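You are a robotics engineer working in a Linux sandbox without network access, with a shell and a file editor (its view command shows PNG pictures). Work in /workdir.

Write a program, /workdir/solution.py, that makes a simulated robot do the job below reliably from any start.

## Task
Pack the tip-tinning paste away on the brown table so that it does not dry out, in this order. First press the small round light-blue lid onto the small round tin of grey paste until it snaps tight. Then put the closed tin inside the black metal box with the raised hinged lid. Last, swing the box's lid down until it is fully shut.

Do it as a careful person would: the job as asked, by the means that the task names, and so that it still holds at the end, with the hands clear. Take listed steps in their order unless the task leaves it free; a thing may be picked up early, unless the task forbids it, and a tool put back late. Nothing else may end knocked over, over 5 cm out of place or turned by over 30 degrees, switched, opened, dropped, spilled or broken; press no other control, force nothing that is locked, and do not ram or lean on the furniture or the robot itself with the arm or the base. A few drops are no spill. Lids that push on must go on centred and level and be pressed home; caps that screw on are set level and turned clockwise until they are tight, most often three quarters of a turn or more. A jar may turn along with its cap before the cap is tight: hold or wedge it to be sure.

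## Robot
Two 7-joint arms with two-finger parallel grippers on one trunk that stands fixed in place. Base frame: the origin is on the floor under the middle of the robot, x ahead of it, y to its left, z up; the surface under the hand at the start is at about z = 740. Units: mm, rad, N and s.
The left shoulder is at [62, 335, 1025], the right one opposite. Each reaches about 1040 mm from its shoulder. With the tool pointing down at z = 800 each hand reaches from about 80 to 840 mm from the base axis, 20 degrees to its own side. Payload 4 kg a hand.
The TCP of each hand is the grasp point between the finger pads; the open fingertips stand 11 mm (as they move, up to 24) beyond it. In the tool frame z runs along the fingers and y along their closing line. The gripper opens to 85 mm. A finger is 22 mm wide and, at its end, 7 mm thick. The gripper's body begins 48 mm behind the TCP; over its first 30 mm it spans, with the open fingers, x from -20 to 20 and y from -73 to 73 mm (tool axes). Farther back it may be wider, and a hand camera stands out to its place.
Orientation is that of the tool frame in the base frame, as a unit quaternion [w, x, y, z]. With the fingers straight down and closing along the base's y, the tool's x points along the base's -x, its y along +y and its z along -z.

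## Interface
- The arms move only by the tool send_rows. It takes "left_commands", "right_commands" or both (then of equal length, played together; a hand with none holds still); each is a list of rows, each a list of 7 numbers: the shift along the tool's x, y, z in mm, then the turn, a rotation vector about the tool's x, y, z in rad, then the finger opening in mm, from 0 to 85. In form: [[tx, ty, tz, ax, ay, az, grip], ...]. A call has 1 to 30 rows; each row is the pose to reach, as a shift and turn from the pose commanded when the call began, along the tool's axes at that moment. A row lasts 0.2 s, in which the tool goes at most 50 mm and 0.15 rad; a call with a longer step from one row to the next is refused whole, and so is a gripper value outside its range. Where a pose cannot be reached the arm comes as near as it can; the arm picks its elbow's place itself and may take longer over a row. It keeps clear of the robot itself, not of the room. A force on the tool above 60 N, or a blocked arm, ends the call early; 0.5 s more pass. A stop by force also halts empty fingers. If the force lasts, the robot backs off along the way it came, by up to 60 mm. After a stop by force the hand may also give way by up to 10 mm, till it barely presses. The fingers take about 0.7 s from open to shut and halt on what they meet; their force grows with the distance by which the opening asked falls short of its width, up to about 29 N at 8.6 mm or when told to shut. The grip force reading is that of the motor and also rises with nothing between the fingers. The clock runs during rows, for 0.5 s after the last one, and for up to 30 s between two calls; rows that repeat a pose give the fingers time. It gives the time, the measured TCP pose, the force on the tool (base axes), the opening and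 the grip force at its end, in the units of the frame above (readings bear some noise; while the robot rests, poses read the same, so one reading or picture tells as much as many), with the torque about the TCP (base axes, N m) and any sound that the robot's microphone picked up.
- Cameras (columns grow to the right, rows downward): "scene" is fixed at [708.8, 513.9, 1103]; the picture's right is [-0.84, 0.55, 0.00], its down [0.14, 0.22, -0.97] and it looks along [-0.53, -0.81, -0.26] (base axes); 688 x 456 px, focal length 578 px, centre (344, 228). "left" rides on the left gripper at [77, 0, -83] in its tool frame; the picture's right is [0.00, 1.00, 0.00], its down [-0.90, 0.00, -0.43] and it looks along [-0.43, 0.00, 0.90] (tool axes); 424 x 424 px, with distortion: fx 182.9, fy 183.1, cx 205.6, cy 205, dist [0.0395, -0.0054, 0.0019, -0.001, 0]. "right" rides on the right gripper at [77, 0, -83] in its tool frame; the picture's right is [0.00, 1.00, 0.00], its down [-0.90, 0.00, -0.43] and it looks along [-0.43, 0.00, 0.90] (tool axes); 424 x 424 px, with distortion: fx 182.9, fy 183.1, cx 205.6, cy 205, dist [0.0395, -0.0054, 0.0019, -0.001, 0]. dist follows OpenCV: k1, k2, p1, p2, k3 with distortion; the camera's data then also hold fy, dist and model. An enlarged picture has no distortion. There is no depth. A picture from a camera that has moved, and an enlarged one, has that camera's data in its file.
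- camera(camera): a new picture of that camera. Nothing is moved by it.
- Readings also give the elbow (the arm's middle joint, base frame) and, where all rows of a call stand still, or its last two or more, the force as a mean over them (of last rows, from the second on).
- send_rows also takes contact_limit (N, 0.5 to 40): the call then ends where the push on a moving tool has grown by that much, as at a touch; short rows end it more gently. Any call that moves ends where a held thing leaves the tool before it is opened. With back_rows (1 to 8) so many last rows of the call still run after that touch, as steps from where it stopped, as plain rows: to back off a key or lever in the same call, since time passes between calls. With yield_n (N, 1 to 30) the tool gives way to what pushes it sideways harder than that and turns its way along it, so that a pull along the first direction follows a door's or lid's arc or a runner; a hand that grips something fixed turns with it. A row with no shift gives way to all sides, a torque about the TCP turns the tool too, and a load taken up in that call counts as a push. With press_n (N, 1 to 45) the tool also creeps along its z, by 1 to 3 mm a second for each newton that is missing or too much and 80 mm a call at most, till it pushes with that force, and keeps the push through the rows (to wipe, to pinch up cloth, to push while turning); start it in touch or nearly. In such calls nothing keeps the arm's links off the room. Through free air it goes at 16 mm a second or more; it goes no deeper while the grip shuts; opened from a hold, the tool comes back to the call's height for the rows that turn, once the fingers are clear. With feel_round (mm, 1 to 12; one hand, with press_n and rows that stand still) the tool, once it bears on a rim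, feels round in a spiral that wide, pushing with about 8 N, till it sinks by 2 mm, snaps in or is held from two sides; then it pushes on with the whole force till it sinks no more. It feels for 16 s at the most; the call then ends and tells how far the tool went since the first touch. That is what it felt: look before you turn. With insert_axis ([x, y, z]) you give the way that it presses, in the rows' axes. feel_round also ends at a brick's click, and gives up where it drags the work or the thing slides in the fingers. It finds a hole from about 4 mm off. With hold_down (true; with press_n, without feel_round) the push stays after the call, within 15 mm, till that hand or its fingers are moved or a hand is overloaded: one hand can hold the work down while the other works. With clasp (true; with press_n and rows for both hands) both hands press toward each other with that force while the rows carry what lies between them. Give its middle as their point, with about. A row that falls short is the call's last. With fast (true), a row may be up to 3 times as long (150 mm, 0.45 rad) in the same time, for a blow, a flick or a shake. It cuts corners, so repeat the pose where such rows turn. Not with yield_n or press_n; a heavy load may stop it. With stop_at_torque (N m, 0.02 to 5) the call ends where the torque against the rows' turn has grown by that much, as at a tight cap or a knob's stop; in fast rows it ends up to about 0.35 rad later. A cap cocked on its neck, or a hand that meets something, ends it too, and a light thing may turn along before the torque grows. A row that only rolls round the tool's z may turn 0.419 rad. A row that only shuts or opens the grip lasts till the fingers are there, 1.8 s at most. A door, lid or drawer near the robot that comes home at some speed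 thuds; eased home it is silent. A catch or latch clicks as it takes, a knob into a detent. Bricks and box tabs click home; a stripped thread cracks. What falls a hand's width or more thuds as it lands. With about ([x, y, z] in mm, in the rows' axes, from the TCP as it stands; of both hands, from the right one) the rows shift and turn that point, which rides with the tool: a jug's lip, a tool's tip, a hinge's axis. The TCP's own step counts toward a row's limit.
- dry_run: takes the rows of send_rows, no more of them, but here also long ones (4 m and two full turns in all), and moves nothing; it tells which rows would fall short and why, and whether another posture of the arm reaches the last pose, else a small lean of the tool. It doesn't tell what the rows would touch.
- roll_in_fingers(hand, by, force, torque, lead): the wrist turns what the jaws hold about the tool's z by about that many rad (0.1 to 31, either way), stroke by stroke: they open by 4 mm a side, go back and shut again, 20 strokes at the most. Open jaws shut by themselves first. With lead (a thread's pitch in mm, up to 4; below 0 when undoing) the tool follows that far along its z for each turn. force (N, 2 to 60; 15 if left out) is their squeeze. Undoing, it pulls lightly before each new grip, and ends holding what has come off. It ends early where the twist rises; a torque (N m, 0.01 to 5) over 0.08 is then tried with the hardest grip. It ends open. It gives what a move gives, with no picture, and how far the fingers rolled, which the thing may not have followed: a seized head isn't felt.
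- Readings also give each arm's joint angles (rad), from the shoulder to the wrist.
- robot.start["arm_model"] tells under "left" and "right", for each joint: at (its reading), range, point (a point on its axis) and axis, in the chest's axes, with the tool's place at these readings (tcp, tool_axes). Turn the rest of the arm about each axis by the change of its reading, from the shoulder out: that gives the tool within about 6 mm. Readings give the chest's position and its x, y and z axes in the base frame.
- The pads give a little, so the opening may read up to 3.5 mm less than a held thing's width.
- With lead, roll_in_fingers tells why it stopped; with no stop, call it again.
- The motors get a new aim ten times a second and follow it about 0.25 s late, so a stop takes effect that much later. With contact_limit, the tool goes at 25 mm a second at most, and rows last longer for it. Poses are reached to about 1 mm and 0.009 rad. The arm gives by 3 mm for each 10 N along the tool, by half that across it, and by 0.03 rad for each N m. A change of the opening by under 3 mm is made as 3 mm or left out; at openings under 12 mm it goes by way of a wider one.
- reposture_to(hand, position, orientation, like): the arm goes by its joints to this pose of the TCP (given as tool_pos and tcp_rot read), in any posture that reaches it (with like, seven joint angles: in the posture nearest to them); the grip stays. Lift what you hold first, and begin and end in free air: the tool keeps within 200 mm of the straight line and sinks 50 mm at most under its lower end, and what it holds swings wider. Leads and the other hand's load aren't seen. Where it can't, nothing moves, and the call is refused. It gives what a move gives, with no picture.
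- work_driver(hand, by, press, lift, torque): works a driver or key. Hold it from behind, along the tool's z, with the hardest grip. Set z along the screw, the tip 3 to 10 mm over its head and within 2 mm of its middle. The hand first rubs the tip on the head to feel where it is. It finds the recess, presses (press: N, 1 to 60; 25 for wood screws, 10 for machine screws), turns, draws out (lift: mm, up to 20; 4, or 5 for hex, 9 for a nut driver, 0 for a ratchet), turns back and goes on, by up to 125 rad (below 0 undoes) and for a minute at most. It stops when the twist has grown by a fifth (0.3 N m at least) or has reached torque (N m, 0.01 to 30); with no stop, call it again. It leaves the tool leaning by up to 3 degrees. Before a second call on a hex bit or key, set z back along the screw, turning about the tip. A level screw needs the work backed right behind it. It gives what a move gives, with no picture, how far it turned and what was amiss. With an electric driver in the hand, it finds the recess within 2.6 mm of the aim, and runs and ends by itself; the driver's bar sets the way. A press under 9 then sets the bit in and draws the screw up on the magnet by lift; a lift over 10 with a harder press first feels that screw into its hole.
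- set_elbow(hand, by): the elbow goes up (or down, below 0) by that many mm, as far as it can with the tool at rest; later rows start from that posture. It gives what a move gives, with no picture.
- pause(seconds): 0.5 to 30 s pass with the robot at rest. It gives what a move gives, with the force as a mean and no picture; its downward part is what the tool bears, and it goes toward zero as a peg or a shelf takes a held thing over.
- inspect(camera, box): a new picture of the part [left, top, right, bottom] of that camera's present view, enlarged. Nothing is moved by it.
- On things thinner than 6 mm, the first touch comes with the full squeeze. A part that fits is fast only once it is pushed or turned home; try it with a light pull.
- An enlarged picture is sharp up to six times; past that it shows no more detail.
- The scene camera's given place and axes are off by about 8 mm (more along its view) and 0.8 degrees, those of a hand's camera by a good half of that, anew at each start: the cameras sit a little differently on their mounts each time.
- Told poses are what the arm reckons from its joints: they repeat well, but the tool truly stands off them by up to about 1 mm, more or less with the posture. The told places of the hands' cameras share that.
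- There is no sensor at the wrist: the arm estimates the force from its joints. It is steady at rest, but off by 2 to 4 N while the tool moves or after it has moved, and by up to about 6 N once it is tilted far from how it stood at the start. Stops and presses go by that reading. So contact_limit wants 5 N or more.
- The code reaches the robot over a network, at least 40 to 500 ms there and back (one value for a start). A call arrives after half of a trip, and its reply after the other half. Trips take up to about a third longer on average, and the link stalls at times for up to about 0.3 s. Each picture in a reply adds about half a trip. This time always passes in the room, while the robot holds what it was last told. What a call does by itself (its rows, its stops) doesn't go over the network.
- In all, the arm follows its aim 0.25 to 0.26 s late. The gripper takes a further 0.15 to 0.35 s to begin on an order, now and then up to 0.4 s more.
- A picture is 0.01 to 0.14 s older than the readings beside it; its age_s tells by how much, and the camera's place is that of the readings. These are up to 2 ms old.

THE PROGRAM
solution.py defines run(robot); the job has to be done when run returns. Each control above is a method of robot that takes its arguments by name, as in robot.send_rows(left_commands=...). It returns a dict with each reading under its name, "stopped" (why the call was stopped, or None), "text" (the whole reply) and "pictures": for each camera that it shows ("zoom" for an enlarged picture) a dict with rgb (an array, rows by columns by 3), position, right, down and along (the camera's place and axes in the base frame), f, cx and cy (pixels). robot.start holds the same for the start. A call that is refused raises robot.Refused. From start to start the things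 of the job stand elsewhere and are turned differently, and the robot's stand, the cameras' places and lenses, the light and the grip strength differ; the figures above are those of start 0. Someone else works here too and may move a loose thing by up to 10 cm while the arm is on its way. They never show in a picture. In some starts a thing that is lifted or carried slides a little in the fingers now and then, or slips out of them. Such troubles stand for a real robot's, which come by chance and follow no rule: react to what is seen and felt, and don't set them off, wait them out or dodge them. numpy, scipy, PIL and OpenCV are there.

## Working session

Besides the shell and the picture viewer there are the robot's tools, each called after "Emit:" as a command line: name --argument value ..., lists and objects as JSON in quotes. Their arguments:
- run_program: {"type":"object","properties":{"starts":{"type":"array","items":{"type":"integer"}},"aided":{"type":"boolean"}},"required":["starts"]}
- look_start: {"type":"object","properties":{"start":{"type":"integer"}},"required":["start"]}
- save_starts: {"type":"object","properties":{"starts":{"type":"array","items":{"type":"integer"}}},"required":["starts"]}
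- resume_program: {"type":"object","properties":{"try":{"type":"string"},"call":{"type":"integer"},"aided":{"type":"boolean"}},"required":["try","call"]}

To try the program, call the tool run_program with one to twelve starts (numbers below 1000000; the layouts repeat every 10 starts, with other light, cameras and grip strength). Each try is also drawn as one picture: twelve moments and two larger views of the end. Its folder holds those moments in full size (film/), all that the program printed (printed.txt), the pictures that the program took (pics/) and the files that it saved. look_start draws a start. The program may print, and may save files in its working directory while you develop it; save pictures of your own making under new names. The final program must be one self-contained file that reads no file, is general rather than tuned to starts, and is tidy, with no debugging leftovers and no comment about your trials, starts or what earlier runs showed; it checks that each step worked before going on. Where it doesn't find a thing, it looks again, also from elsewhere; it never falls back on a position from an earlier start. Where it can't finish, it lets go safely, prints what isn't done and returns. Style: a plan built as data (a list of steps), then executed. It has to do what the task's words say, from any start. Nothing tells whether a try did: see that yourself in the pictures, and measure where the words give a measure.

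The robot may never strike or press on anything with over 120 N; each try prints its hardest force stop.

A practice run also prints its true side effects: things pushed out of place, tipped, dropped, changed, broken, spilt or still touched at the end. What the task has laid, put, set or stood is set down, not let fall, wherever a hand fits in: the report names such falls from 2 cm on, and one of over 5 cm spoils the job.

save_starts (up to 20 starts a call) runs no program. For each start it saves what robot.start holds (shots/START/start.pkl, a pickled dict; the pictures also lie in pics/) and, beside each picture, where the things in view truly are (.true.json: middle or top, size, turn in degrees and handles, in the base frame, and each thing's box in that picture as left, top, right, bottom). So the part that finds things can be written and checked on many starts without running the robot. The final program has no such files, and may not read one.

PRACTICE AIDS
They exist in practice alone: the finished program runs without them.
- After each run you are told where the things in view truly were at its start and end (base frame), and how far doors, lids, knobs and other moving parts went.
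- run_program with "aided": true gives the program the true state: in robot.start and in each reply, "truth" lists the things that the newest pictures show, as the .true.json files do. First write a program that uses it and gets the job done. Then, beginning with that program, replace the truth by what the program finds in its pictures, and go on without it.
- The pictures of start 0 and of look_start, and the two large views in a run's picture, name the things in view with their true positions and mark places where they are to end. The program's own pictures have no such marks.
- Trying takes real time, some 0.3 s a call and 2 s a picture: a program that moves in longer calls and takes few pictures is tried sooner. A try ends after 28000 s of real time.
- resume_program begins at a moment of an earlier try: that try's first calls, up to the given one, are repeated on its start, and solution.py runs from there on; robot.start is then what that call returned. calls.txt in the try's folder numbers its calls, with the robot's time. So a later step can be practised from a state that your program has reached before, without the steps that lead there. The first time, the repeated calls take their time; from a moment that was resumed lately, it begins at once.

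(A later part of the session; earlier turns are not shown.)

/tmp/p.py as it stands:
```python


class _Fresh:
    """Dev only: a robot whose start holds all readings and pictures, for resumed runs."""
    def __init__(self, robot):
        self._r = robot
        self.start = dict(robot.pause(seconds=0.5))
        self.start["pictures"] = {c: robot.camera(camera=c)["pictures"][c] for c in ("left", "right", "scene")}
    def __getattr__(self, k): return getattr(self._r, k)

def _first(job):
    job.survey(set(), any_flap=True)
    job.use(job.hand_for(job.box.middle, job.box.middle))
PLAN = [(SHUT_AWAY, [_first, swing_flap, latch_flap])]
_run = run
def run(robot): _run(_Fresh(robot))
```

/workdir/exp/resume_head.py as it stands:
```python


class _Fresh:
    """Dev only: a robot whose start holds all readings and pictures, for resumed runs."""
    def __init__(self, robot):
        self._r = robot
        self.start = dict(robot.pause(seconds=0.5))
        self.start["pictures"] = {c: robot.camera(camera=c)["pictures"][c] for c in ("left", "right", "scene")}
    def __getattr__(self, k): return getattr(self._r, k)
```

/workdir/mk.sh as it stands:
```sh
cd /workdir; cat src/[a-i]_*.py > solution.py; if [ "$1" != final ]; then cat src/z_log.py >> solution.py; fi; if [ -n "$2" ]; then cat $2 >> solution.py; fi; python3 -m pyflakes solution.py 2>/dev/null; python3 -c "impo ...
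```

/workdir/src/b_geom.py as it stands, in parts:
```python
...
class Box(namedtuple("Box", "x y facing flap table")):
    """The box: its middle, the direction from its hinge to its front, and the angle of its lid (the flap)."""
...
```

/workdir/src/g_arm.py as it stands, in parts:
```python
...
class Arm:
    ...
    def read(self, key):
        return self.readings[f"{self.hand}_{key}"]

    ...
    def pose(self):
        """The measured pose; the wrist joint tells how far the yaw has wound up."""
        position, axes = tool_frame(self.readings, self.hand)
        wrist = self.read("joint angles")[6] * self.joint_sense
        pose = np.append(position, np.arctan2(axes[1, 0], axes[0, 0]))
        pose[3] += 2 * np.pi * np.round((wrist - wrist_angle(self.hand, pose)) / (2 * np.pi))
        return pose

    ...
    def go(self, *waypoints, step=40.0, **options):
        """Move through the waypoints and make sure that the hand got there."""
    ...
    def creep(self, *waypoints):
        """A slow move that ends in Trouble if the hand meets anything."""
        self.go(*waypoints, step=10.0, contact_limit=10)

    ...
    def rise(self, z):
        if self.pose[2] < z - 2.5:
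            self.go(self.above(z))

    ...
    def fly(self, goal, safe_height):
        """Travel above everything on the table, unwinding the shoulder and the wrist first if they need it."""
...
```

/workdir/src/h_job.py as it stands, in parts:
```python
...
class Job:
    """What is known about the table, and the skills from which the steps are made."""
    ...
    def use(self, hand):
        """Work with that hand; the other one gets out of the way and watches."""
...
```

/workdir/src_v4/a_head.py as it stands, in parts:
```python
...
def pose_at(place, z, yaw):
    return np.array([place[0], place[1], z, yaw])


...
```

Emit:
run_program --starts '[203,233,13,220]'

```text
start 203: the program ran to its end; ended at 41 s after 16 calls; force stops 0; side effects: stencil tin was pushed out of place; picture: runs/033_start203/film.png
truly, at the start (base frame, mm): tip tinner tin middle [413.0, 98.0, 745.0], turned -115.0 degrees; stencil tin middle [513.0, 25.0, 761.0], turned -172.0 degrees; stencil tin lid middle [521.0, -35.0, 831.0], turned to 100.0 degrees (shut 0.0, open 110.0); tip tinner lid middle [480.0, 150.0, 743.0], turned -90.0 degrees; cotton swab middle [688.0, 280.0, 742.0], turned -138.0 degrees; cotton swab middle [726.0, 218.0, 742.0], turned -96.0 degrees; phone mainboard middle [635.0, -316.0, 746.0], turned -89.0 degrees; cotton swab middle [761.0, 250.0, 742.0], turned -66.0 degrees
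truly, at the end (base frame, mm): tip tinner tin middle [413.0, 98.0, 745.0], turned -115.0 degrees; stencil tin middle [428.0, 4.0, 761.0], turned -168.0 degrees; stencil tin lid middle [440.0, -57.0, 831.0], turned to 102.2 degrees (shut 0.0, open 110.0); tip tinner lid middle [480.0, 150.0, 743.0], turned -90.0 degrees; flat precision screwdriver middle [756.0, 44.0, 746.0], turned 14.0 degrees; microfibre cloth middle [703.0, -102.0, 743.0], its own corners [[605.0, -9.0, 743.0], [609.0, -195.0, 743.0], [795.0, -192.0, 743.0], [791.0, -6.0, 743.0]], 100% lying open; cross precision screwdriver middle [771.0, 90.0, 746.0], turned -6.0 degrees; cotton swab middle [726.0, 218.0, 742.0], turned -96.0 degrees; cotton swab middle [761.0, 250.0, 742.0], turned -66.0 degrees; phone mainboard middle [635.0, -316.0, 746.0], turned -89.0 degrees; board tray middle [665.0, -315.0, 747.0], turned -88.0 degrees; phone mainboard middle [700.0, -314.0, 746.0], turned -86.0 degrees; toothbrush middle [830.0, 250.0, 748.0], turned -82.0 degrees; steel parts dish middle [915.0, 45.0, 749.0], turned -90.0 degrees
truly, parts that move: stencil tin lid turns from 0 (shut) to 110 (open) degrees: 100 at the start, 100 to 102.2 on the way, 102.2 at the end
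pushed 85 [0.4, 3.8, 0.0]

start 233: the program ran to its end; ended at 42 s after 15 calls; force stops 0; side effects: stencil tin was pushed out of place; picture: runs/033_start233/film.png
truly, at the start (base frame, mm): tip tinner tin middle [413.0, 98.0, 745.0], turned -115.0 degrees; stencil tin middle [513.0, 25.0, 761.0], turned -172.0 degrees; stencil tin lid middle [521.0, -35.0, 831.0], turned to 100.0 degrees (shut 0.0, open 110.0); tip tinner lid middle [480.0, 150.0, 743.0], turned -90.0 degrees; cotton swab middle [688.0, 279.0, 742.0], turned -138.0 degrees; microfibre cloth middle [703.0, -102.0, 743.0], its own corners [[605.0, -9.0, 743.0], [609.0, -195.0, 743.0], [795.0, -192.0, 743.0], [791.0, -7.0, 743.0]], 100% lying open; phone mainboard middle [635.0, -316.0, 746.0], turned -89.0 degrees
truly, at the end (base frame, mm): tip tinner tin middle [413.0, 98.0, 745.0], turned -115.0 degrees; stencil tin middle [449.0, 13.0, 761.0], turned -170.0 degrees; stencil tin lid middle [461.0, -48.0, 831.0], turned to 101.6 degrees (shut 0.0, open 110.0); tip tinner lid middle [480.0, 150.0, 743.0], turned -90.0 degrees; flat precision screwdriver middle [756.0, 44.0, 746.0], turned 14.0 degrees; microfibre cloth middle [703.0, -102.0, 743.0], its own corners [[605.0, -9.0, 743.0], [609.0, -195.0, 743.0], [795.0, -192.0, 743.0], [791.0, -7.0, 743.0]], 100% lying open; cross precision screwdriver middle [771.0, 90.0, 746.0], turned -6.0 degrees; cotton swab middle [726.0, 218.0, 742.0], turned -96.0 degrees; cotton swab middle [688.0, 279.0, 742.0], turned -138.0 degrees; cotton swab middle [762.0, 250.0, 742.0], turned -66.0 degrees; phone mainboard middle [635.0, -316.0, 746.0], turned -89.0 degrees; board tray middle [665.0, -315.0, 747.0], turned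 -88.0 degrees; toothbrush middle [830.0, 250.0, 748.0], turned -82.0 degrees; steel parts dish middle [915.0, 45.0, 749.0], turned -90.0 degrees; phone mainboard middle [700.0, -314.0, 746.0], turned -86.0 degrees
truly, parts that move: stencil tin lid turns from 0 (shut) to 110 (open) degrees: 100 at the start, 100 to 101.6 on the way, 101.6 at the end
pushed 56 [1.9, 0.8, -0.9]

start 13: the program ran to its end; ended at 46 s after 15 calls; force stops 0; side effects: stencil tin was pushed out of place; picture: runs/033_start13/film.png
truly, at the start (base frame, mm): tip tinner tin middle [413.0, 98.0, 745.0], turned -115.0 degrees; stencil tin middle [513.0, 25.0, 761.0], turned -172.0 degrees; stencil tin lid middle [521.0, -35.0, 831.0], turned to 100.0 degrees (shut 0.0, open 110.0); phone mainboard middle [635.0, -316.0, 746.0], turned -89.0 degrees; board tray middle [665.0, -315.0, 747.0], turned -88.0 degrees; microfibre cloth middle [703.0, -102.0, 743.0], its own corners [[605.0, -9.0, 743.0], [609.0, -195.0, 743.0], [795.0, -192.0, 743.0], [791.0, -7.0, 743.0]], 100% lying open; phone mainboard middle [700.0, -314.0, 746.0], turned -86.0 degrees; tip tinner lid middle [480.0, 150.0, 743.0], turned -90.0 degrees
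truly, at the end (base frame, mm): tip tinner tin middle [413.0, 98.0, 745.0], turned -115.0 degrees; stencil tin middle [473.0, -59.0, 761.0], turned -154.0 degrees; stencil tin lid middle [499.0, -114.0, 831.0], turned to 100.2 degrees (shut 0.0, open 110.0); tip tinner lid middle [480.0, 150.0, 743.0], turned -90.0 degrees; flat precision screwdriver middle [756.0, 44.0, 746.0], turned 14.0 degrees; microfibre cloth middle [703.0, -102.0, 743.0], its own corners [[605.0, -9.0, 743.0], [609.0, -195.0, 743.0], [795.0, -192.0, 743.0], [791.0, -7.0, 743.0]], 100% lying open; cross precision screwdriver middle [771.0, 90.0, 746.0], turned -6.0 degrees; cotton swab middle [726.0, 218.0, 742.0], turned -96.0 degrees; cotton swab middle [762.0, 250.0, 742.0], turned -66.0 degrees; phone mainboard middle [635.0, -316.0, 746.0], turned -89.0 degrees; board tray middle [665.0, -315.0, 747.0], turned -88.0 degrees; toothbrush middle [830.0, 250.0, 748.0], turned -82.0 degrees; phone mainboard middle [700.0, -314.0, 746.0], turned -86.0 degrees; steel parts dish middle [915.0, 45.0, 749.0], turned -90.0 degrees
truly, parts that move: stencil tin lid turns from 0 (shut) to 110 (open) degrees: 100 at the start, 100 to 100.2 on the way, 100.2 at the end
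pushed 75 [0.6, -0.7, -0.4]

start 220: the program ran to its end; ended at 34 s after 14 calls; force stops 0; side effects: stencil tin was pushed out of place; picture: runs/033_start220/film.png
truly, at the start (base frame, mm): tip tinner tin middle [404.0, 49.0, 745.0], turned -148.0 degrees; stencil tin middle [481.0, -155.0, 761.0], turned -68.0 degrees; stencil tin lid middle [537.0, -132.0, 831.0], turned to 100.0 degrees (shut 0.0, open 110.0); phone mainboard middle [635.0, -416.0, 746.0], turned -89.0 degrees; board tray middle [665.0, -415.0, 747.0], turned -88.0 degrees; phone mainboard middle [700.0, -414.0, 746.0], turned -86.0 degrees; tip tinner lid middle [480.0, 50.0, 743.0], turned -90.0 degrees; cleaner lid middle [759.0, -690.0, 856.0], turned to -0.0 degrees (shut 0.0, open 105.0); microfibre cloth middle [703.0, -202.0, 743.0], its own corners [[605.0, -109.0, 743.0], [609.0, -295.0, 743.0], [795.0, -292.0, 743.0], [791.0, -107.0, 743.0]], 100% lying open
truly, at the end (base frame, mm): tip tinner tin middle [404.0, 49.0, 745.0], turned -148.0 degrees; stencil tin middle [457.0, -78.0, 761.0], turned -73.0 degrees; stencil tin lid middle [517.0, -60.0, 831.0], turned to 102.0 degrees (shut 0.0, open 110.0); tip tinner lid middle [480.0, 50.0, 743.0], turned -90.0 degrees; microfibre cloth middle [703.0, -202.0, 743.0], its own corners [[605.0, -109.0, 743.0], [609.0, -295.0, 743.0], [795.0, -292.0, 743.0], [791.0, -107.0, 743.0]], 100% lying open; flat precision screwdriver middle [756.0, -56.0, 746.0], turned 14.0 degrees; phone mainboard middle [635.0, -416.0, 746.0], turned -89.0 degrees; board tray middle [665.0, -415.0, 747.0], turned -88.0 degrees; phone mainboard middle [700.0, -414.0, 746.0], turned -86.0 degrees; cotton swab middle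 [688.0, 179.0, 742.0], turned -138.0 degrees
truly, parts that move: stencil tin lid turns from 0 (shut) to 110 (open) degrees: 100 at the start, 100 to 102 on the way, 102 at the end; cleaner lid turns from 0 (shut) to 105 (open) degrees: -0 at the start, -0 to -0 on the way, -0 at the end
pushed 69 [-1.3, 1.9, -1.1]
```

```bash
cd /workdir && sh mk.sh && grep -n -B12 -A3 "has been moved" runs/022_start202/log.txt | sed 's/ J=.*E=\[[^]]*\]//' | cut -c1-200; cat src/f_box.py
```

```text
1502 solution.py
139-choose [371.29, -260.05, 767.77, 1.4] lean 0.0 room 8.704
140-  r t=158.1 n=2  p=[371.4, -259.6, 812.5] yaw=80 Fz=-0.5 w=35.0 g=23.4  
141-watch_hold -> ([-0.38, 0.38, 11.84], 0.010) hang 24.9
142-locate_box -> True Box(371.3,-260.0,49.0,126.8) doubt 1.9 merits [0.54, 0.54, 0.54, 0.54, -0.68] 
143-  r t=162.0 n=4 {'contact_limit': 10} p=[371.0, -259.6, 779.7] yaw=80 Fz=-1.6 w=35.0 g=23.7  
144-  r t=164.2 n=11 {'contact_limit': 6} p=[371.3, -259.6, 769.1] yaw=80 Fz=0.2 w=35.0 g=23.9  touch
145-  r t=165.3 n=1  p=[371.2, -259.6, 769.1] yaw=80 Fz=0.1 w=46.0 g=0.1  
146-  r t=167.0 n=5  p=[370.9, -260.2, 932.2] yaw=80 Fz=-0.7 w=46.0 g=0.1  
147-== check_tin_in_box
148-choose [357.93, -335.79, 932.03, 1.4] lean 0.0 room inf
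149-  r t=168.2 n=3  p=[357.8, -336.0, 932.2] yaw=80 Fz=-0.6 w=46.0 g=0.0  
150-locate_box -> True Box(371.7,-258.5,47.8,100.8) doubt 2.1 merits [0.75, 0.37, 0.36, 0.36, -0.7] 
151:!! check_tin_in_box Trouble('the box has been moved') ['tin_in_box']
152-== find_closed_tin
153-locate_box -> True Box(371.6,-258.2,47.9,100.6) doubt 2.1 merits [0.74, 0.74, 0.74, 0.73, -0.87] 
154-identify -> (lid, S([366.94, -264.72, 752.94] r13.5 seen 1.00 tilt 0.0)) [364.0, -272.0, 748.03]


# ---------------------------------------------------------------- the box in pictures

# A fitted box, how well the pictures bear it out, how far its place may be off, and each camera's slip.
BoxFit = namedtuple("BoxFit", "box merit doubt slips")


class BoxView:
    """A view prepared for the box: how unlike black metal each pixel is, or NaN where the robot is in the way."""

    def __init__(self, view, robot_spheres, doubt):
        self.view, self.doubt = view, doubt
        red, _, blue = np.moveaxis(blur(view.colours, 0.7), -1, 0)
        hidden = np.pad(np.zeros(np.subtract(red.shape, 4), np.uint8), 2, constant_values=1)
        for *middle, radius in robot_spheres:
            ray = middle - view.position
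            if ray @ view.axes[2] > max(radius, 0.3 * np.linalg.norm(ray)):
                rim = middle + circle(16)[:, :2] @ np.linalg.svd(ray[None])[2][1:] * (1.1 * radius + 6)
                cv2.fillConvexPoly(hidden, np.int32(view.project(rim)), 1)
        warmth = np.where(hidden, np.nan, red - blue)
        of_table = view.sample(warmth, level_grid(np.array([480.0, 0.0, TABLE_GUESS]), 300, 10))
        warmth -= np.nanpercentile(np.append(of_table, 0.4), 60)
        coloured = np.clip(np.maximum(1.25 + warmth / 0.3, (-0.75 - warmth) / 0.2), 0, 1)
        bright = np.clip((np.maximum(red, blue) - np.log(36)) / np.log(4), 0, 1)
        self.image = np.float32(coloured + bright) / 2

    def read(self, points):
        return self.view.sample(self.image, points)


def edge_pattern(count):
    """Points along the edges of a cube and of a square, each with the axis along which its edge runs."""
    shares = (2 * np.arange(count) + 1) / count - 1
    cube = [(np.roll([share, a, b], k), k) for k in range(3) for a in (-1, 1) for b in (-1, 1) for share in shares]
    square = [((*np.roll([share, a], k), 0), k) for k in range(2) for a in (-1, 1) for share in shares]
    return [tuple(map(np.array, zip(*shape))) for shape in (cube, square)]


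FEW_EDGE_POINTS, MANY_EDGE_POINTS = edge_pattern(2), edge_pattern(8)


def box_edges(box, pattern):
    """Points along the edges of the box and its flap, and the edges' directions."""
    parts = [(middle + (points * half) @ axes, axes[runs])
             for (middle, axes, half), (points, runs) in zip((box.body_block(), box.flap_block()), pattern)]
    return [np.concatenate(column) for column in zip(*parts)]


def outline(box, eyes, pattern, gap):
    """Edge points, the outward direction at each as seen from the eyes, and which of them are on the outline."""
    points, directions = box_edges(box, pattern)
    eyes = eyes[..., None, :]
    across = np.cross(points - eyes, directions)
    across /= np.linalg.norm(across, axis=-1, keepdims=True) + 1e-6

    def covered(targets):
        hit = False
        for middle, axes, half in (box.body_block(), box.flap_block()):
            origin, rays = (eyes - middle) @ axes.T, (targets - eyes) @ axes.T + 1e-6
            meet, spread = -origin / rays, half / np.abs(rays)
            hit = hit | ((meet - spread).max(axis=-1) < (meet + spread).min(axis=-1))
        return hit

    outward = covered(points - gap * across).astype(int) - covered(points + gap * across)
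    return points, across * outward[..., None], outward != 0


def search_box(views, places, facings, flaps, table):
    """For each facing and flap angle the box at its best place, best first."""
    found = []
    for shape in (Box(0.0, 0.0, facing, flap, table) for facing in facings for flap in flaps):
        score = np.zeros(len(places))
        for seen in views:
            points, outward, on_outline = outline(shape, seen.view.position - places, FEW_EDGE_POINTS, 13.0)
            points = points + places[:, None]
            contrast = seen.read(points + 13 * outward) - seen.read(points - 13 * outward)
            usable = on_outline & np.isfinite(contrast)
            score += np.where(usable, contrast - 0.15, 0).sum(axis=1) / np.maximum(on_outline.sum(axis=1), 1)
        x, y, _ = places[score.argmax()]
        found.append((-score.max(), shape._replace(x=x, y=y)))
    return [box for _, box in sorted(found)]


def match_outline(seen, box, points, window):
    """For the box's edge points in a view: the edges found near them, and what the picture says of each."""
    _, outward, on_outline = outline(box, seen.view.position, MANY_EDGE_POINTS, 2.0)
    tolerance = max(1.2, seen.view.pixel_size(box.middle))
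    offsets = np.linspace(-window, window, 41)
    lines, side = points[:, None] + outward[:, None] * offsets[:, None], 1.5 * tolerance * outward[:, None]
    inside = seen.read(lines - side)
    contrast = (seen.read(lines + side) - inside) * (1 - 0.4 * (offsets / window) ** 2)
    visible = on_outline & np.isfinite(contrast).all(axis=1)
    contrast = np.nan_to_num(contrast)
    found = visible & (contrast.max(axis=1) > 0.1)
    return SimpleNamespace(targets=lines[np.arange(len(lines)), contrast.argmax(axis=1)][found], found=found,
                           outward=outward[found] / tolerance, visible=visible.sum(), length=max(on_outline.sum(), 1),
                           not_dark=np.sum(visible & (inside.min(axis=1) > 0.65)))


def fit_box(views, guess):
    """Draw a guess onto the edges in the pictures; each camera may sit a little off its reckoned place."""
    state = prior = np.append(guess[:4], np.zeros(6 * len(views)))
    loose = np.concatenate([[60, 60, 0.5, 0.3], *(seen.doubt for seen in views)])

    def edge_points(values):
        points = box_edges(Box(*values[:4], guess.table), MANY_EDGE_POINTS)[0]
        return [points + slip[:3] @ seen.view.axes + np.cross(slip[3:] @ seen.view.axes, points - seen.view.position)
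                for seen, slip in zip(views, values[4:].reshape(-1, 6))]

    def misses(values, matches):
        return [np.sum((points[match.found] - match.targets) * match.outward, axis=1)
                for points, match in zip(edge_points(values), matches)]

    def residuals(values, matches, softness):
        miss = np.concatenate(misses(values, matches)) / softness
        return np.append(0.5 * np.sign(miss) * np.sqrt(np.log1p(miss ** 2)), (values - prior) / loose)

    for window in (22, 14, 8, 5):
        box = Box(*state[:4], guess.table)
        matches = [match_outline(seen, box, points, window) for seen, points in zip(views, edge_points(state))]
        solved = least_squares(residuals, state, args=(matches, max(1, window / 8)), x_scale=loose, max_nfev=10)
        state = solved.x
    merit = sum((0.8 * np.sum(np.abs(miss) < 1.5) - 0.3 * match.visible - match.not_dark) / match.length
                for miss, match in zip(misses(state, matches), matches))
    spread = np.linalg.inv(solved.jac.T @ solved.jac)
    return BoxFit(Box(*state[:4], guess.table), merit, np.sqrt(spread[0, 0] + spread[1, 1]), state[4:].reshape(-1, 6))


def glints_inside(view, box):
    """Whether, from straight above, a small bright patch stands out against the box's plain floor."""
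    grid = level_grid(np.zeros(3), BOX_WIDTH / 2 - 8, 1.0)[:, 10:-10] @ box.body_block()[1]
    patch = blur(view.sample(view.colours, box.middle + UP * CLOSED_HEIGHT + grid).mean(axis=-1), 1.0)
    return cv2.morphologyEx(patch, cv2.MORPH_TOPHAT, np.ones((27, 27))).max() > 0.6


def tool_frame(readings, hand):
    w, x, y, z = readings[f"{hand}_tcp_rot"]
    return np.array(readings[f"{hand}_tool_pos"], float), Rotation.from_quat([x, y, z, w]).as_matrix()


def robot_spheres(readings):
    """Both arms as spheres (x, y, z, radius) in the base frame."""
    spheres = []
    for hand in HANDS:
        position, axes = tool_frame(readings, hand)
        opening = readings[f"{hand}_gripper_width"]
        own = hand_spheres(opening, holding=abs(opening - 2 * LID_RADIUS) < 4)
        spheres += list(np.column_stack([position + own[:, :3] @ axes.T, own[:, 3]]))
        joints = [position - 200 * axes[:, 2], position - 300 * axes[:, 2], readings[f"{hand}_elbow"], SHOULDER[hand]]
        spheres += [(*point, 62) for a, b in zip(joints, joints[1:]) for point in np.linspace(a, b, 8)]
    return spheres
```

Emit:
run_program --starts '[207,137]'

```text
start 207: the program ran to its end; ended at 196 s after 156 calls; force stops 0; side effects: none; picture: runs/034_start207/film.png
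truly, at the start (base frame, mm): tip tinner tin middle [437.0, -51.0, 745.0], turned 144.0 degrees; stencil tin middle [517.0, -276.0, 761.0], turned 177.0 degrees; stencil tin lid middle [514.0, -336.0, 831.0], turned to 100.0 degrees (shut 0.0, open 110.0); tip tinner lid middle [530.0, 100.0, 743.0], turned -90.0 degrees; phone mainboard middle [685.0, -366.0, 746.0], turned -89.0 degrees
truly, at the end (base frame, mm): stencil tin middle [517.0, -276.0, 761.0], turned 177.0 degrees; stencil tin lid middle [517.0, -276.0, 783.0], turned to -0.0 degrees (shut 0.0, open 110.0); tip tinner lid middle [519.0, -278.0, 754.0], turned -89.0 degrees; phone mainboard middle [685.0, -366.0, 746.0], turned -89.0 degrees; board tray middle [715.0, -365.0, 747.0], turned -88.0 degrees; microfibre cloth middle [753.0, -152.0, 743.0], its own corners [[655.0, -59.0, 743.0], [659.0, -245.0, 743.0], [845.0, -242.0, 743.0], [841.0, -57.0, 743.0]], 100% lying open; phone mainboard middle [750.0, -364.0, 746.0], turned -86.0 degrees; flat precision screwdriver middle [806.0, -6.0, 746.0], turned 14.0 degrees; cross precision screwdriver middle [821.0, 40.0, 746.0], turned -6.0 degrees
truly, parts that move: stencil tin lid turns from 0 (shut) to 110 (open) degrees: 100 at the start, -0 to 100 on the way, -0 at the end; cleaner lid turns from 0 (shut) to 105 (open) degrees: -0 at the start, -0 to -0 on the way, -0 at the end; cleaner start button slides from 0 (shut) to 2 (open) mm: -0 at the start, -0 to -0 on the way, -0 at the end
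done: the lid pressed onto the tin
done: the closed tin put into the box
done: the box shut

start 137: the program ran to its end; ended at 166 s after 138 calls; force stops 0; side effects: none; picture: runs/034_start137/film.png
truly, at the start (base frame, mm): tip tinner tin middle [437.0, -51.0, 745.0], turned 144.0 degrees; stencil tin middle [517.0, -276.0, 761.0], turned 177.0 degrees; stencil tin lid middle [514.0, -336.0, 831.0], turned to 100.0 degrees (shut 0.0, open 110.0); tip tinner lid middle [530.0, 100.0, 743.0], turned -90.0 degrees; flat precision screwdriver middle [806.0, -6.0, 746.0], turned 14.0 degrees; cross precision screwdriver middle [821.0, 40.0, 746.0], turned -6.0 degrees; cotton swab middle [776.0, 168.0, 742.0], turned -96.0 degrees; cotton swab middle [738.0, 229.0, 742.0], turned -138.0 degrees
truly, at the end (base frame, mm): stencil tin middle [517.0, -276.0, 761.0], turned 177.0 degrees; stencil tin lid middle [517.0, -276.0, 783.0], turned to -0.0 degrees (shut 0.0, open 110.0); tip tinner lid middle [518.0, -284.0, 754.0], turned -90.0 degrees; phone mainboard middle [685.0, -366.0, 746.0], turned -89.0 degrees; board tray middle [715.0, -365.0, 747.0], turned -88.0 degrees; microfibre cloth middle [753.0, -152.0, 743.0], its own corners [[655.0, -59.0, 743.0], [659.0, -245.0, 743.0], [845.0, -242.0, 743.0], [841.0, -57.0, 743.0]], 100% lying open; phone mainboard middle [750.0, -364.0, 746.0], turned -86.0 degrees; flat precision screwdriver middle [806.0, -6.0, 746.0], turned 14.0 degrees; cross precision screwdriver middle [821.0, 40.0, 746.0], turned -6.0 degrees
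truly, parts that move: stencil tin lid turns from 0 (shut) to 110 (open) degrees: 100 at the start, -0 to 100 on the way, -0 at the end; cleaner lid turns from 0 (shut) to 105 (open) degrees: -0 at the start, -0 to -0 on the way, -0 at the end; cleaner start button slides from 0 (shut) to 2 (open) mm: -0 at the start, -0 to -0 on the way, -0 at the end
done: the lid pressed onto the tin
done: the closed tin put into the box
done: the box shut
```

```bash
cd /workdir && grep locate_box runs/022_start202/log.txt | cut -c1-120; python3 - <<'E'
import glob,re,numpy as np
for d in sorted(glob.glob('runs/01[2-8]*')+glob.glob('runs/022*')+glob.glob('runs/034*')):
    try: L=open(d+'/log.txt').read().splitlines()
    except: continue
    step='';F={}
    for l in L:
        if l.startswith('=='): step=l[3:]
        m=re.search(r'locate_box -> True Box\(([^)]*)\)',l)
        if m: F.setdefault('latch' if step=='latch_flap' else 'swing' if step=='swing_flap' else 'open',[]).append(eval(m[1])[3])
    if 'open' in F and (min(F['open'])<93 or max(F['open'])>108 or min(F.get('swing',[100]))<93 or max(F.get('swing',[100]))>108 or not 0<min(F.get('latch',[5]))<10): print(d[5:],{k:(min(v),max(v)) for k,v in F.items()})
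E
```

```text
locate_box -> True Box(369.4,-262.5,48.0,100.9) doubt 6.1 merits [0.83, 0.82, 0.82, 0.1, 0.09] 
locate_box -> True Box(372.5,-258.0,48.0,101.4) doubt 5.7 merits [0.82, 0.79, 0.79, 0.78, -0.37] 
locate_box -> True Box(373.4,-256.0,48.0,101.3) doubt 5.7 merits [0.8, 0.8, 0.79, 0.79, -0.36] 
locate_box -> True Box(374.0,-254.3,47.9,101.7) doubt 5.7 merits [0.77, 0.77, 0.77, 0.77, -0.53] 
locate_box -> True Box(375.5,-253.5,47.7,101.9) doubt 5.5 merits [0.73, 0.73, 0.73, 0.73, -0.64] 
locate_box -> True Box(371.3,-256.0,47.8,102.1) doubt 5.5 merits [0.36, 0.36, 0.34, 0.34, 0.24] 
locate_box -> True Box(371.4,-256.1,48.0,101.8) doubt 5.5 merits [0.35, 0.35, 0.35, 0.35, -0.36] 
locate_box -> True Box(374.7,-260.7,48.2,101.2) doubt 2.9 merits [0.52, 0.52, 0.52, 0.51, 0.41] 
locate_box -> True Box(374.7,-260.7,48.2,101.2) doubt 2.9 merits [0.36, 0.36, 0.36, 0.36, -0.41] 
locate_box -> True Box(374.7,-260.7,48.2,101.2) doubt 2.9 merits [0.35, 0.35, 0.34, 0.34, -0.38] 
locate_box -> True Box(374.7,-260.7,48.2,101.2) doubt 2.9 merits [0.35, 0.34, 0.34, 0.34, -0.41] 
locate_box -> True Box(374.7,-260.7,48.2,101.2) doubt 2.9 merits [0.35, 0.35, 0.35, 0.35, 0.18] 
locate_box -> True Box(373.0,-260.9,47.7,102.2) doubt 2.3 merits [0.39, 0.36, 0.35, 0.32, 0.29] 
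locate_box -> True Box(371.3,-260.0,49.0,117.6) doubt 1.9 merits [0.6, 0.59, 0.54, 0.54, -0.64] 
locate_box -> True Box(371.3,-260.0,49.0,126.8) doubt 1.9 merits [0.54, 0.54, 0.54, 0.54, -0.68] 
locate_box -> True Box(371.7,-258.5,47.8,100.8) doubt 2.1 merits [0.75, 0.37, 0.36, 0.36, -0.7] 
locate_box -> True Box(371.6,-258.2,47.9,100.6) doubt 2.1 merits [0.74, 0.74, 0.74, 0.73, -0.87] 
locate_box -> True Box(371.7,-258.0,47.8,100.6) doubt 2.1 merits [0.75, 0.74, 0.73, 0.73, -0.94] 
locate_box -> True Box(371.8,-258.1,47.9,100.6) doubt 2.1 merits [0.74, 0.74, 0.73, 0.7, 0.67] 
locate_box -> True Box(371.9,-258.3,47.9,99.6) doubt 2.1 merits [0.68, 0.68, 0.68, 0.66, -0.83] 
locate_box -> True Box(372.5,-257.4,48.1,100.1) doubt 2.1 merits [0.56, 0.56, 0.54, 0.12, -0.7] 
locate_box -> True Box(370.9,-260.0,47.9,6.0) doubt 1.9 merits [0.61, 0.61, 0.61, 0.6, 0.6] 
012_start41 {'open': (100.2, 109.0), 'swing': (100.1, 101.1), 'latch': (6.8, 6.8)}
013_start100 {'open': (89.7, 100.2), 'swing': (99.8, 100.4), 'latch': (7.1, 7.1)}
013_start106 {'open': (102.1, 111.4), 'swing': (83.9, 108.2), 'latch': (6.5, 6.5)}
013_start107 {'open': (101.0, 101.8), 'swing': (-5.6, 101.9), 'latch': (-5.2, 3.6)}
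016_start122 {'open': (99.4, 102.0), 'swing': (-26.8, 100.7), 'latch': (4.0, 4.0)}
016_start123 {'open': (100.9, 103.4), 'swing': (-17.6, -0.6), 'latch': (6.5, 6.5)}
016_start126 {'open': (99.5, 101.2), 'swing': (74.9, 99.8), 'latch': (4.1, 4.1)}
016_start127 {'open': (100.5, 101.9), 'swing': (-13.2, -9.0), 'latch': (6.3, 6.3)}
016_start128 {'open': (101.4, 103.9), 'swing': (-7.9, -6.8), 'latch': (4.9, 4.9)}
018_start123 {'open': (101.2, 103.8), 'swing': (-24.9, -7.8), 'latch': (7.3, 7.3)}
018_start132 {'open': (100.0, 102.0), 'swing': (-19.0, -8.4), 'latch': (5.9, 5.9)}
018_start133 {'open': (101.3, 102.2), 'swing': (-7.4, -5.8), 'latch': (5.2, 5.2)}
018_start135 {'open': (100.6, 106.6), 'swing': (-13.3, -12.5), 'latch': (4.6, 4.6)}
018_start136 {'open': (100.7, 101.2), 'swing': (-12.1, -11.3), 'latch': (6.2, 6.2)}
018_start137 {'open': (91.2, 100.3), 'swing': (99.3, 100.0), 'latch': (6.0, 6.0)}
022_start123 {'open': (100.8, 103.1), 'swing': (-20.7, -12.5), 'latch': (4.2, 4.2)}
022_start202 {'open': (100.6, 126.8), 'swing': (99.6, 100.6), 'latch': (6.0, 6.0)}
034_start137 {'open': (92.1, 99.9), 'swing': (99.3, 100.1), 'latch': (6.5, 6.5)}
```

```bash
cd /workdir && cat > exp/nudge.py <<'E'

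def run(robot):
    robot = _Fresh(robot)
    job = Job(robot)
    box = Box(428.0, 3.0, np.radians(118), 0.0, 740.0)
    arm = job.use("left")
    yaw = arm.pose[3]
    a = box.middle + box.side * 85 + box.front * AHEAD
    b = box.middle + box.side * (60 + 9 - PUSH) + box.front * AHEAD
    arm.fly(pose_at(a, job.hover, yaw), job.hover)
    arm.creep(pose_at(a, 740 + 24 + 12, yaw))
    arm.go(pose_at(b, 740 + 24 + 12, yaw), step=5)
    arm.go(pose_at(b + box.side * 12, 740 + 24 + 12, yaw), step=5)
    arm.rise(job.hover)
E
(cat exp/resume_head.py; echo "AHEAD, PUSH = 42, 10"; cat exp/nudge.py) > /tmp/p.py; sh mk.sh dev /tmp/p.py
```

```text
1526 solution.py
```

Emit:
resume_program --try "022_start123" --call 146

```text
start 123: the program ran to its end; ended at 219 s after 9 calls; force stops 0; side effects: none; picture: runs/035_start123/film.png
truly, at the start (base frame, mm): tip tinner tin middle [413.0, 98.0, 745.0], turned -115.0 degrees; stencil tin middle [513.0, 25.0, 761.0], turned -172.0 degrees; stencil tin lid middle [521.0, -35.0, 831.0], turned to 100.0 degrees (shut 0.0, open 110.0); tip tinner lid middle [480.0, 150.0, 743.0], turned -90.0 degrees; cotton swab middle [688.0, 279.0, 742.0], turned -138.0 degrees; cotton swab middle [726.0, 218.0, 742.0], turned -96.0 degrees; higher capacity phone battery middle [638.0, 520.0, 742.0], turned -121.0 degrees; cotton swab middle [762.0, 250.0, 742.0], turned -66.0 degrees
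truly, at the end (base frame, mm): stencil tin middle [440.0, 6.0, 761.0], turned -157.0 degrees; stencil tin lid middle [440.0, 6.0, 783.0], turned to -0.0 degrees (shut 0.0, open 110.0); microfibre cloth middle [703.0, -102.0, 743.0], its own corners [[605.0, -9.0, 743.0], [609.0, -195.0, 743.0], [795.0, -192.0, 743.0], [791.0, -7.0, 743.0]], 100% lying open; flat precision screwdriver middle [756.0, 44.0, 746.0], turned 14.0 degrees
truly, parts that move: stencil tin lid turns from 0 (shut) to 110 (open) degrees: 100 at the start, -0 to 100 on the way, -0 at the end
```

```bash
cd /workdir && (cat exp/resume_head.py; echo "AHEAD, PUSH = -3, 40"; cat exp/nudge.py) > /tmp/p.py; sh mk.sh dev /tmp/p.py
```

```text
1526 solution.py
```

Emit:
resume_program --try "022_start123" --call 146

```text
start 123: the program ran to its end; ended at 221 s after 9 calls; force stops 0; side effects: none; picture: runs/036_start123/film.png
truly, at the start (base frame, mm): tip tinner tin middle [413.0, 98.0, 745.0], turned -115.0 degrees; stencil tin middle [513.0, 25.0, 761.0], turned -172.0 degrees; stencil tin lid middle [521.0, -35.0, 831.0], turned to 100.0 degrees (shut 0.0, open 110.0); tip tinner lid middle [480.0, 150.0, 743.0], turned -90.0 degrees; cotton swab middle [688.0, 279.0, 742.0], turned -138.0 degrees; cotton swab middle [726.0, 218.0, 742.0], turned -96.0 degrees; higher capacity phone battery middle [638.0, 520.0, 742.0], turned -121.0 degrees; cotton swab middle [762.0, 250.0, 742.0], turned -66.0 degrees
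truly, at the end (base frame, mm): stencil tin middle [466.0, 26.0, 761.0], turned -150.0 degrees; stencil tin lid middle [466.0, 27.0, 783.0], turned to -0.0 degrees (shut 0.0, open 110.0); microfibre cloth middle [703.0, -102.0, 743.0], its own corners [[605.0, -9.0, 743.0], [609.0, -195.0, 743.0], [795.0, -192.0, 743.0], [791.0, -7.0, 743.0]], 100% lying open; flat precision screwdriver middle [756.0, 44.0, 746.0], turned 14.0 degrees; cross precision screwdriver middle [771.0, 90.0, 746.0], turned -6.0 degrees; phone mainboard middle [635.0, -316.0, 746.0], turned -89.0 degrees; board tray middle [665.0, -315.0, 747.0], turned -88.0 degrees
truly, parts that move: stencil tin lid turns from 0 (shut) to 110 (open) degrees: 100 at the start, -0 to 100 on the way, -0 at the end
```

```bash
cd /workdir && sh mk.sh
```

```text
1502 solution.py
```

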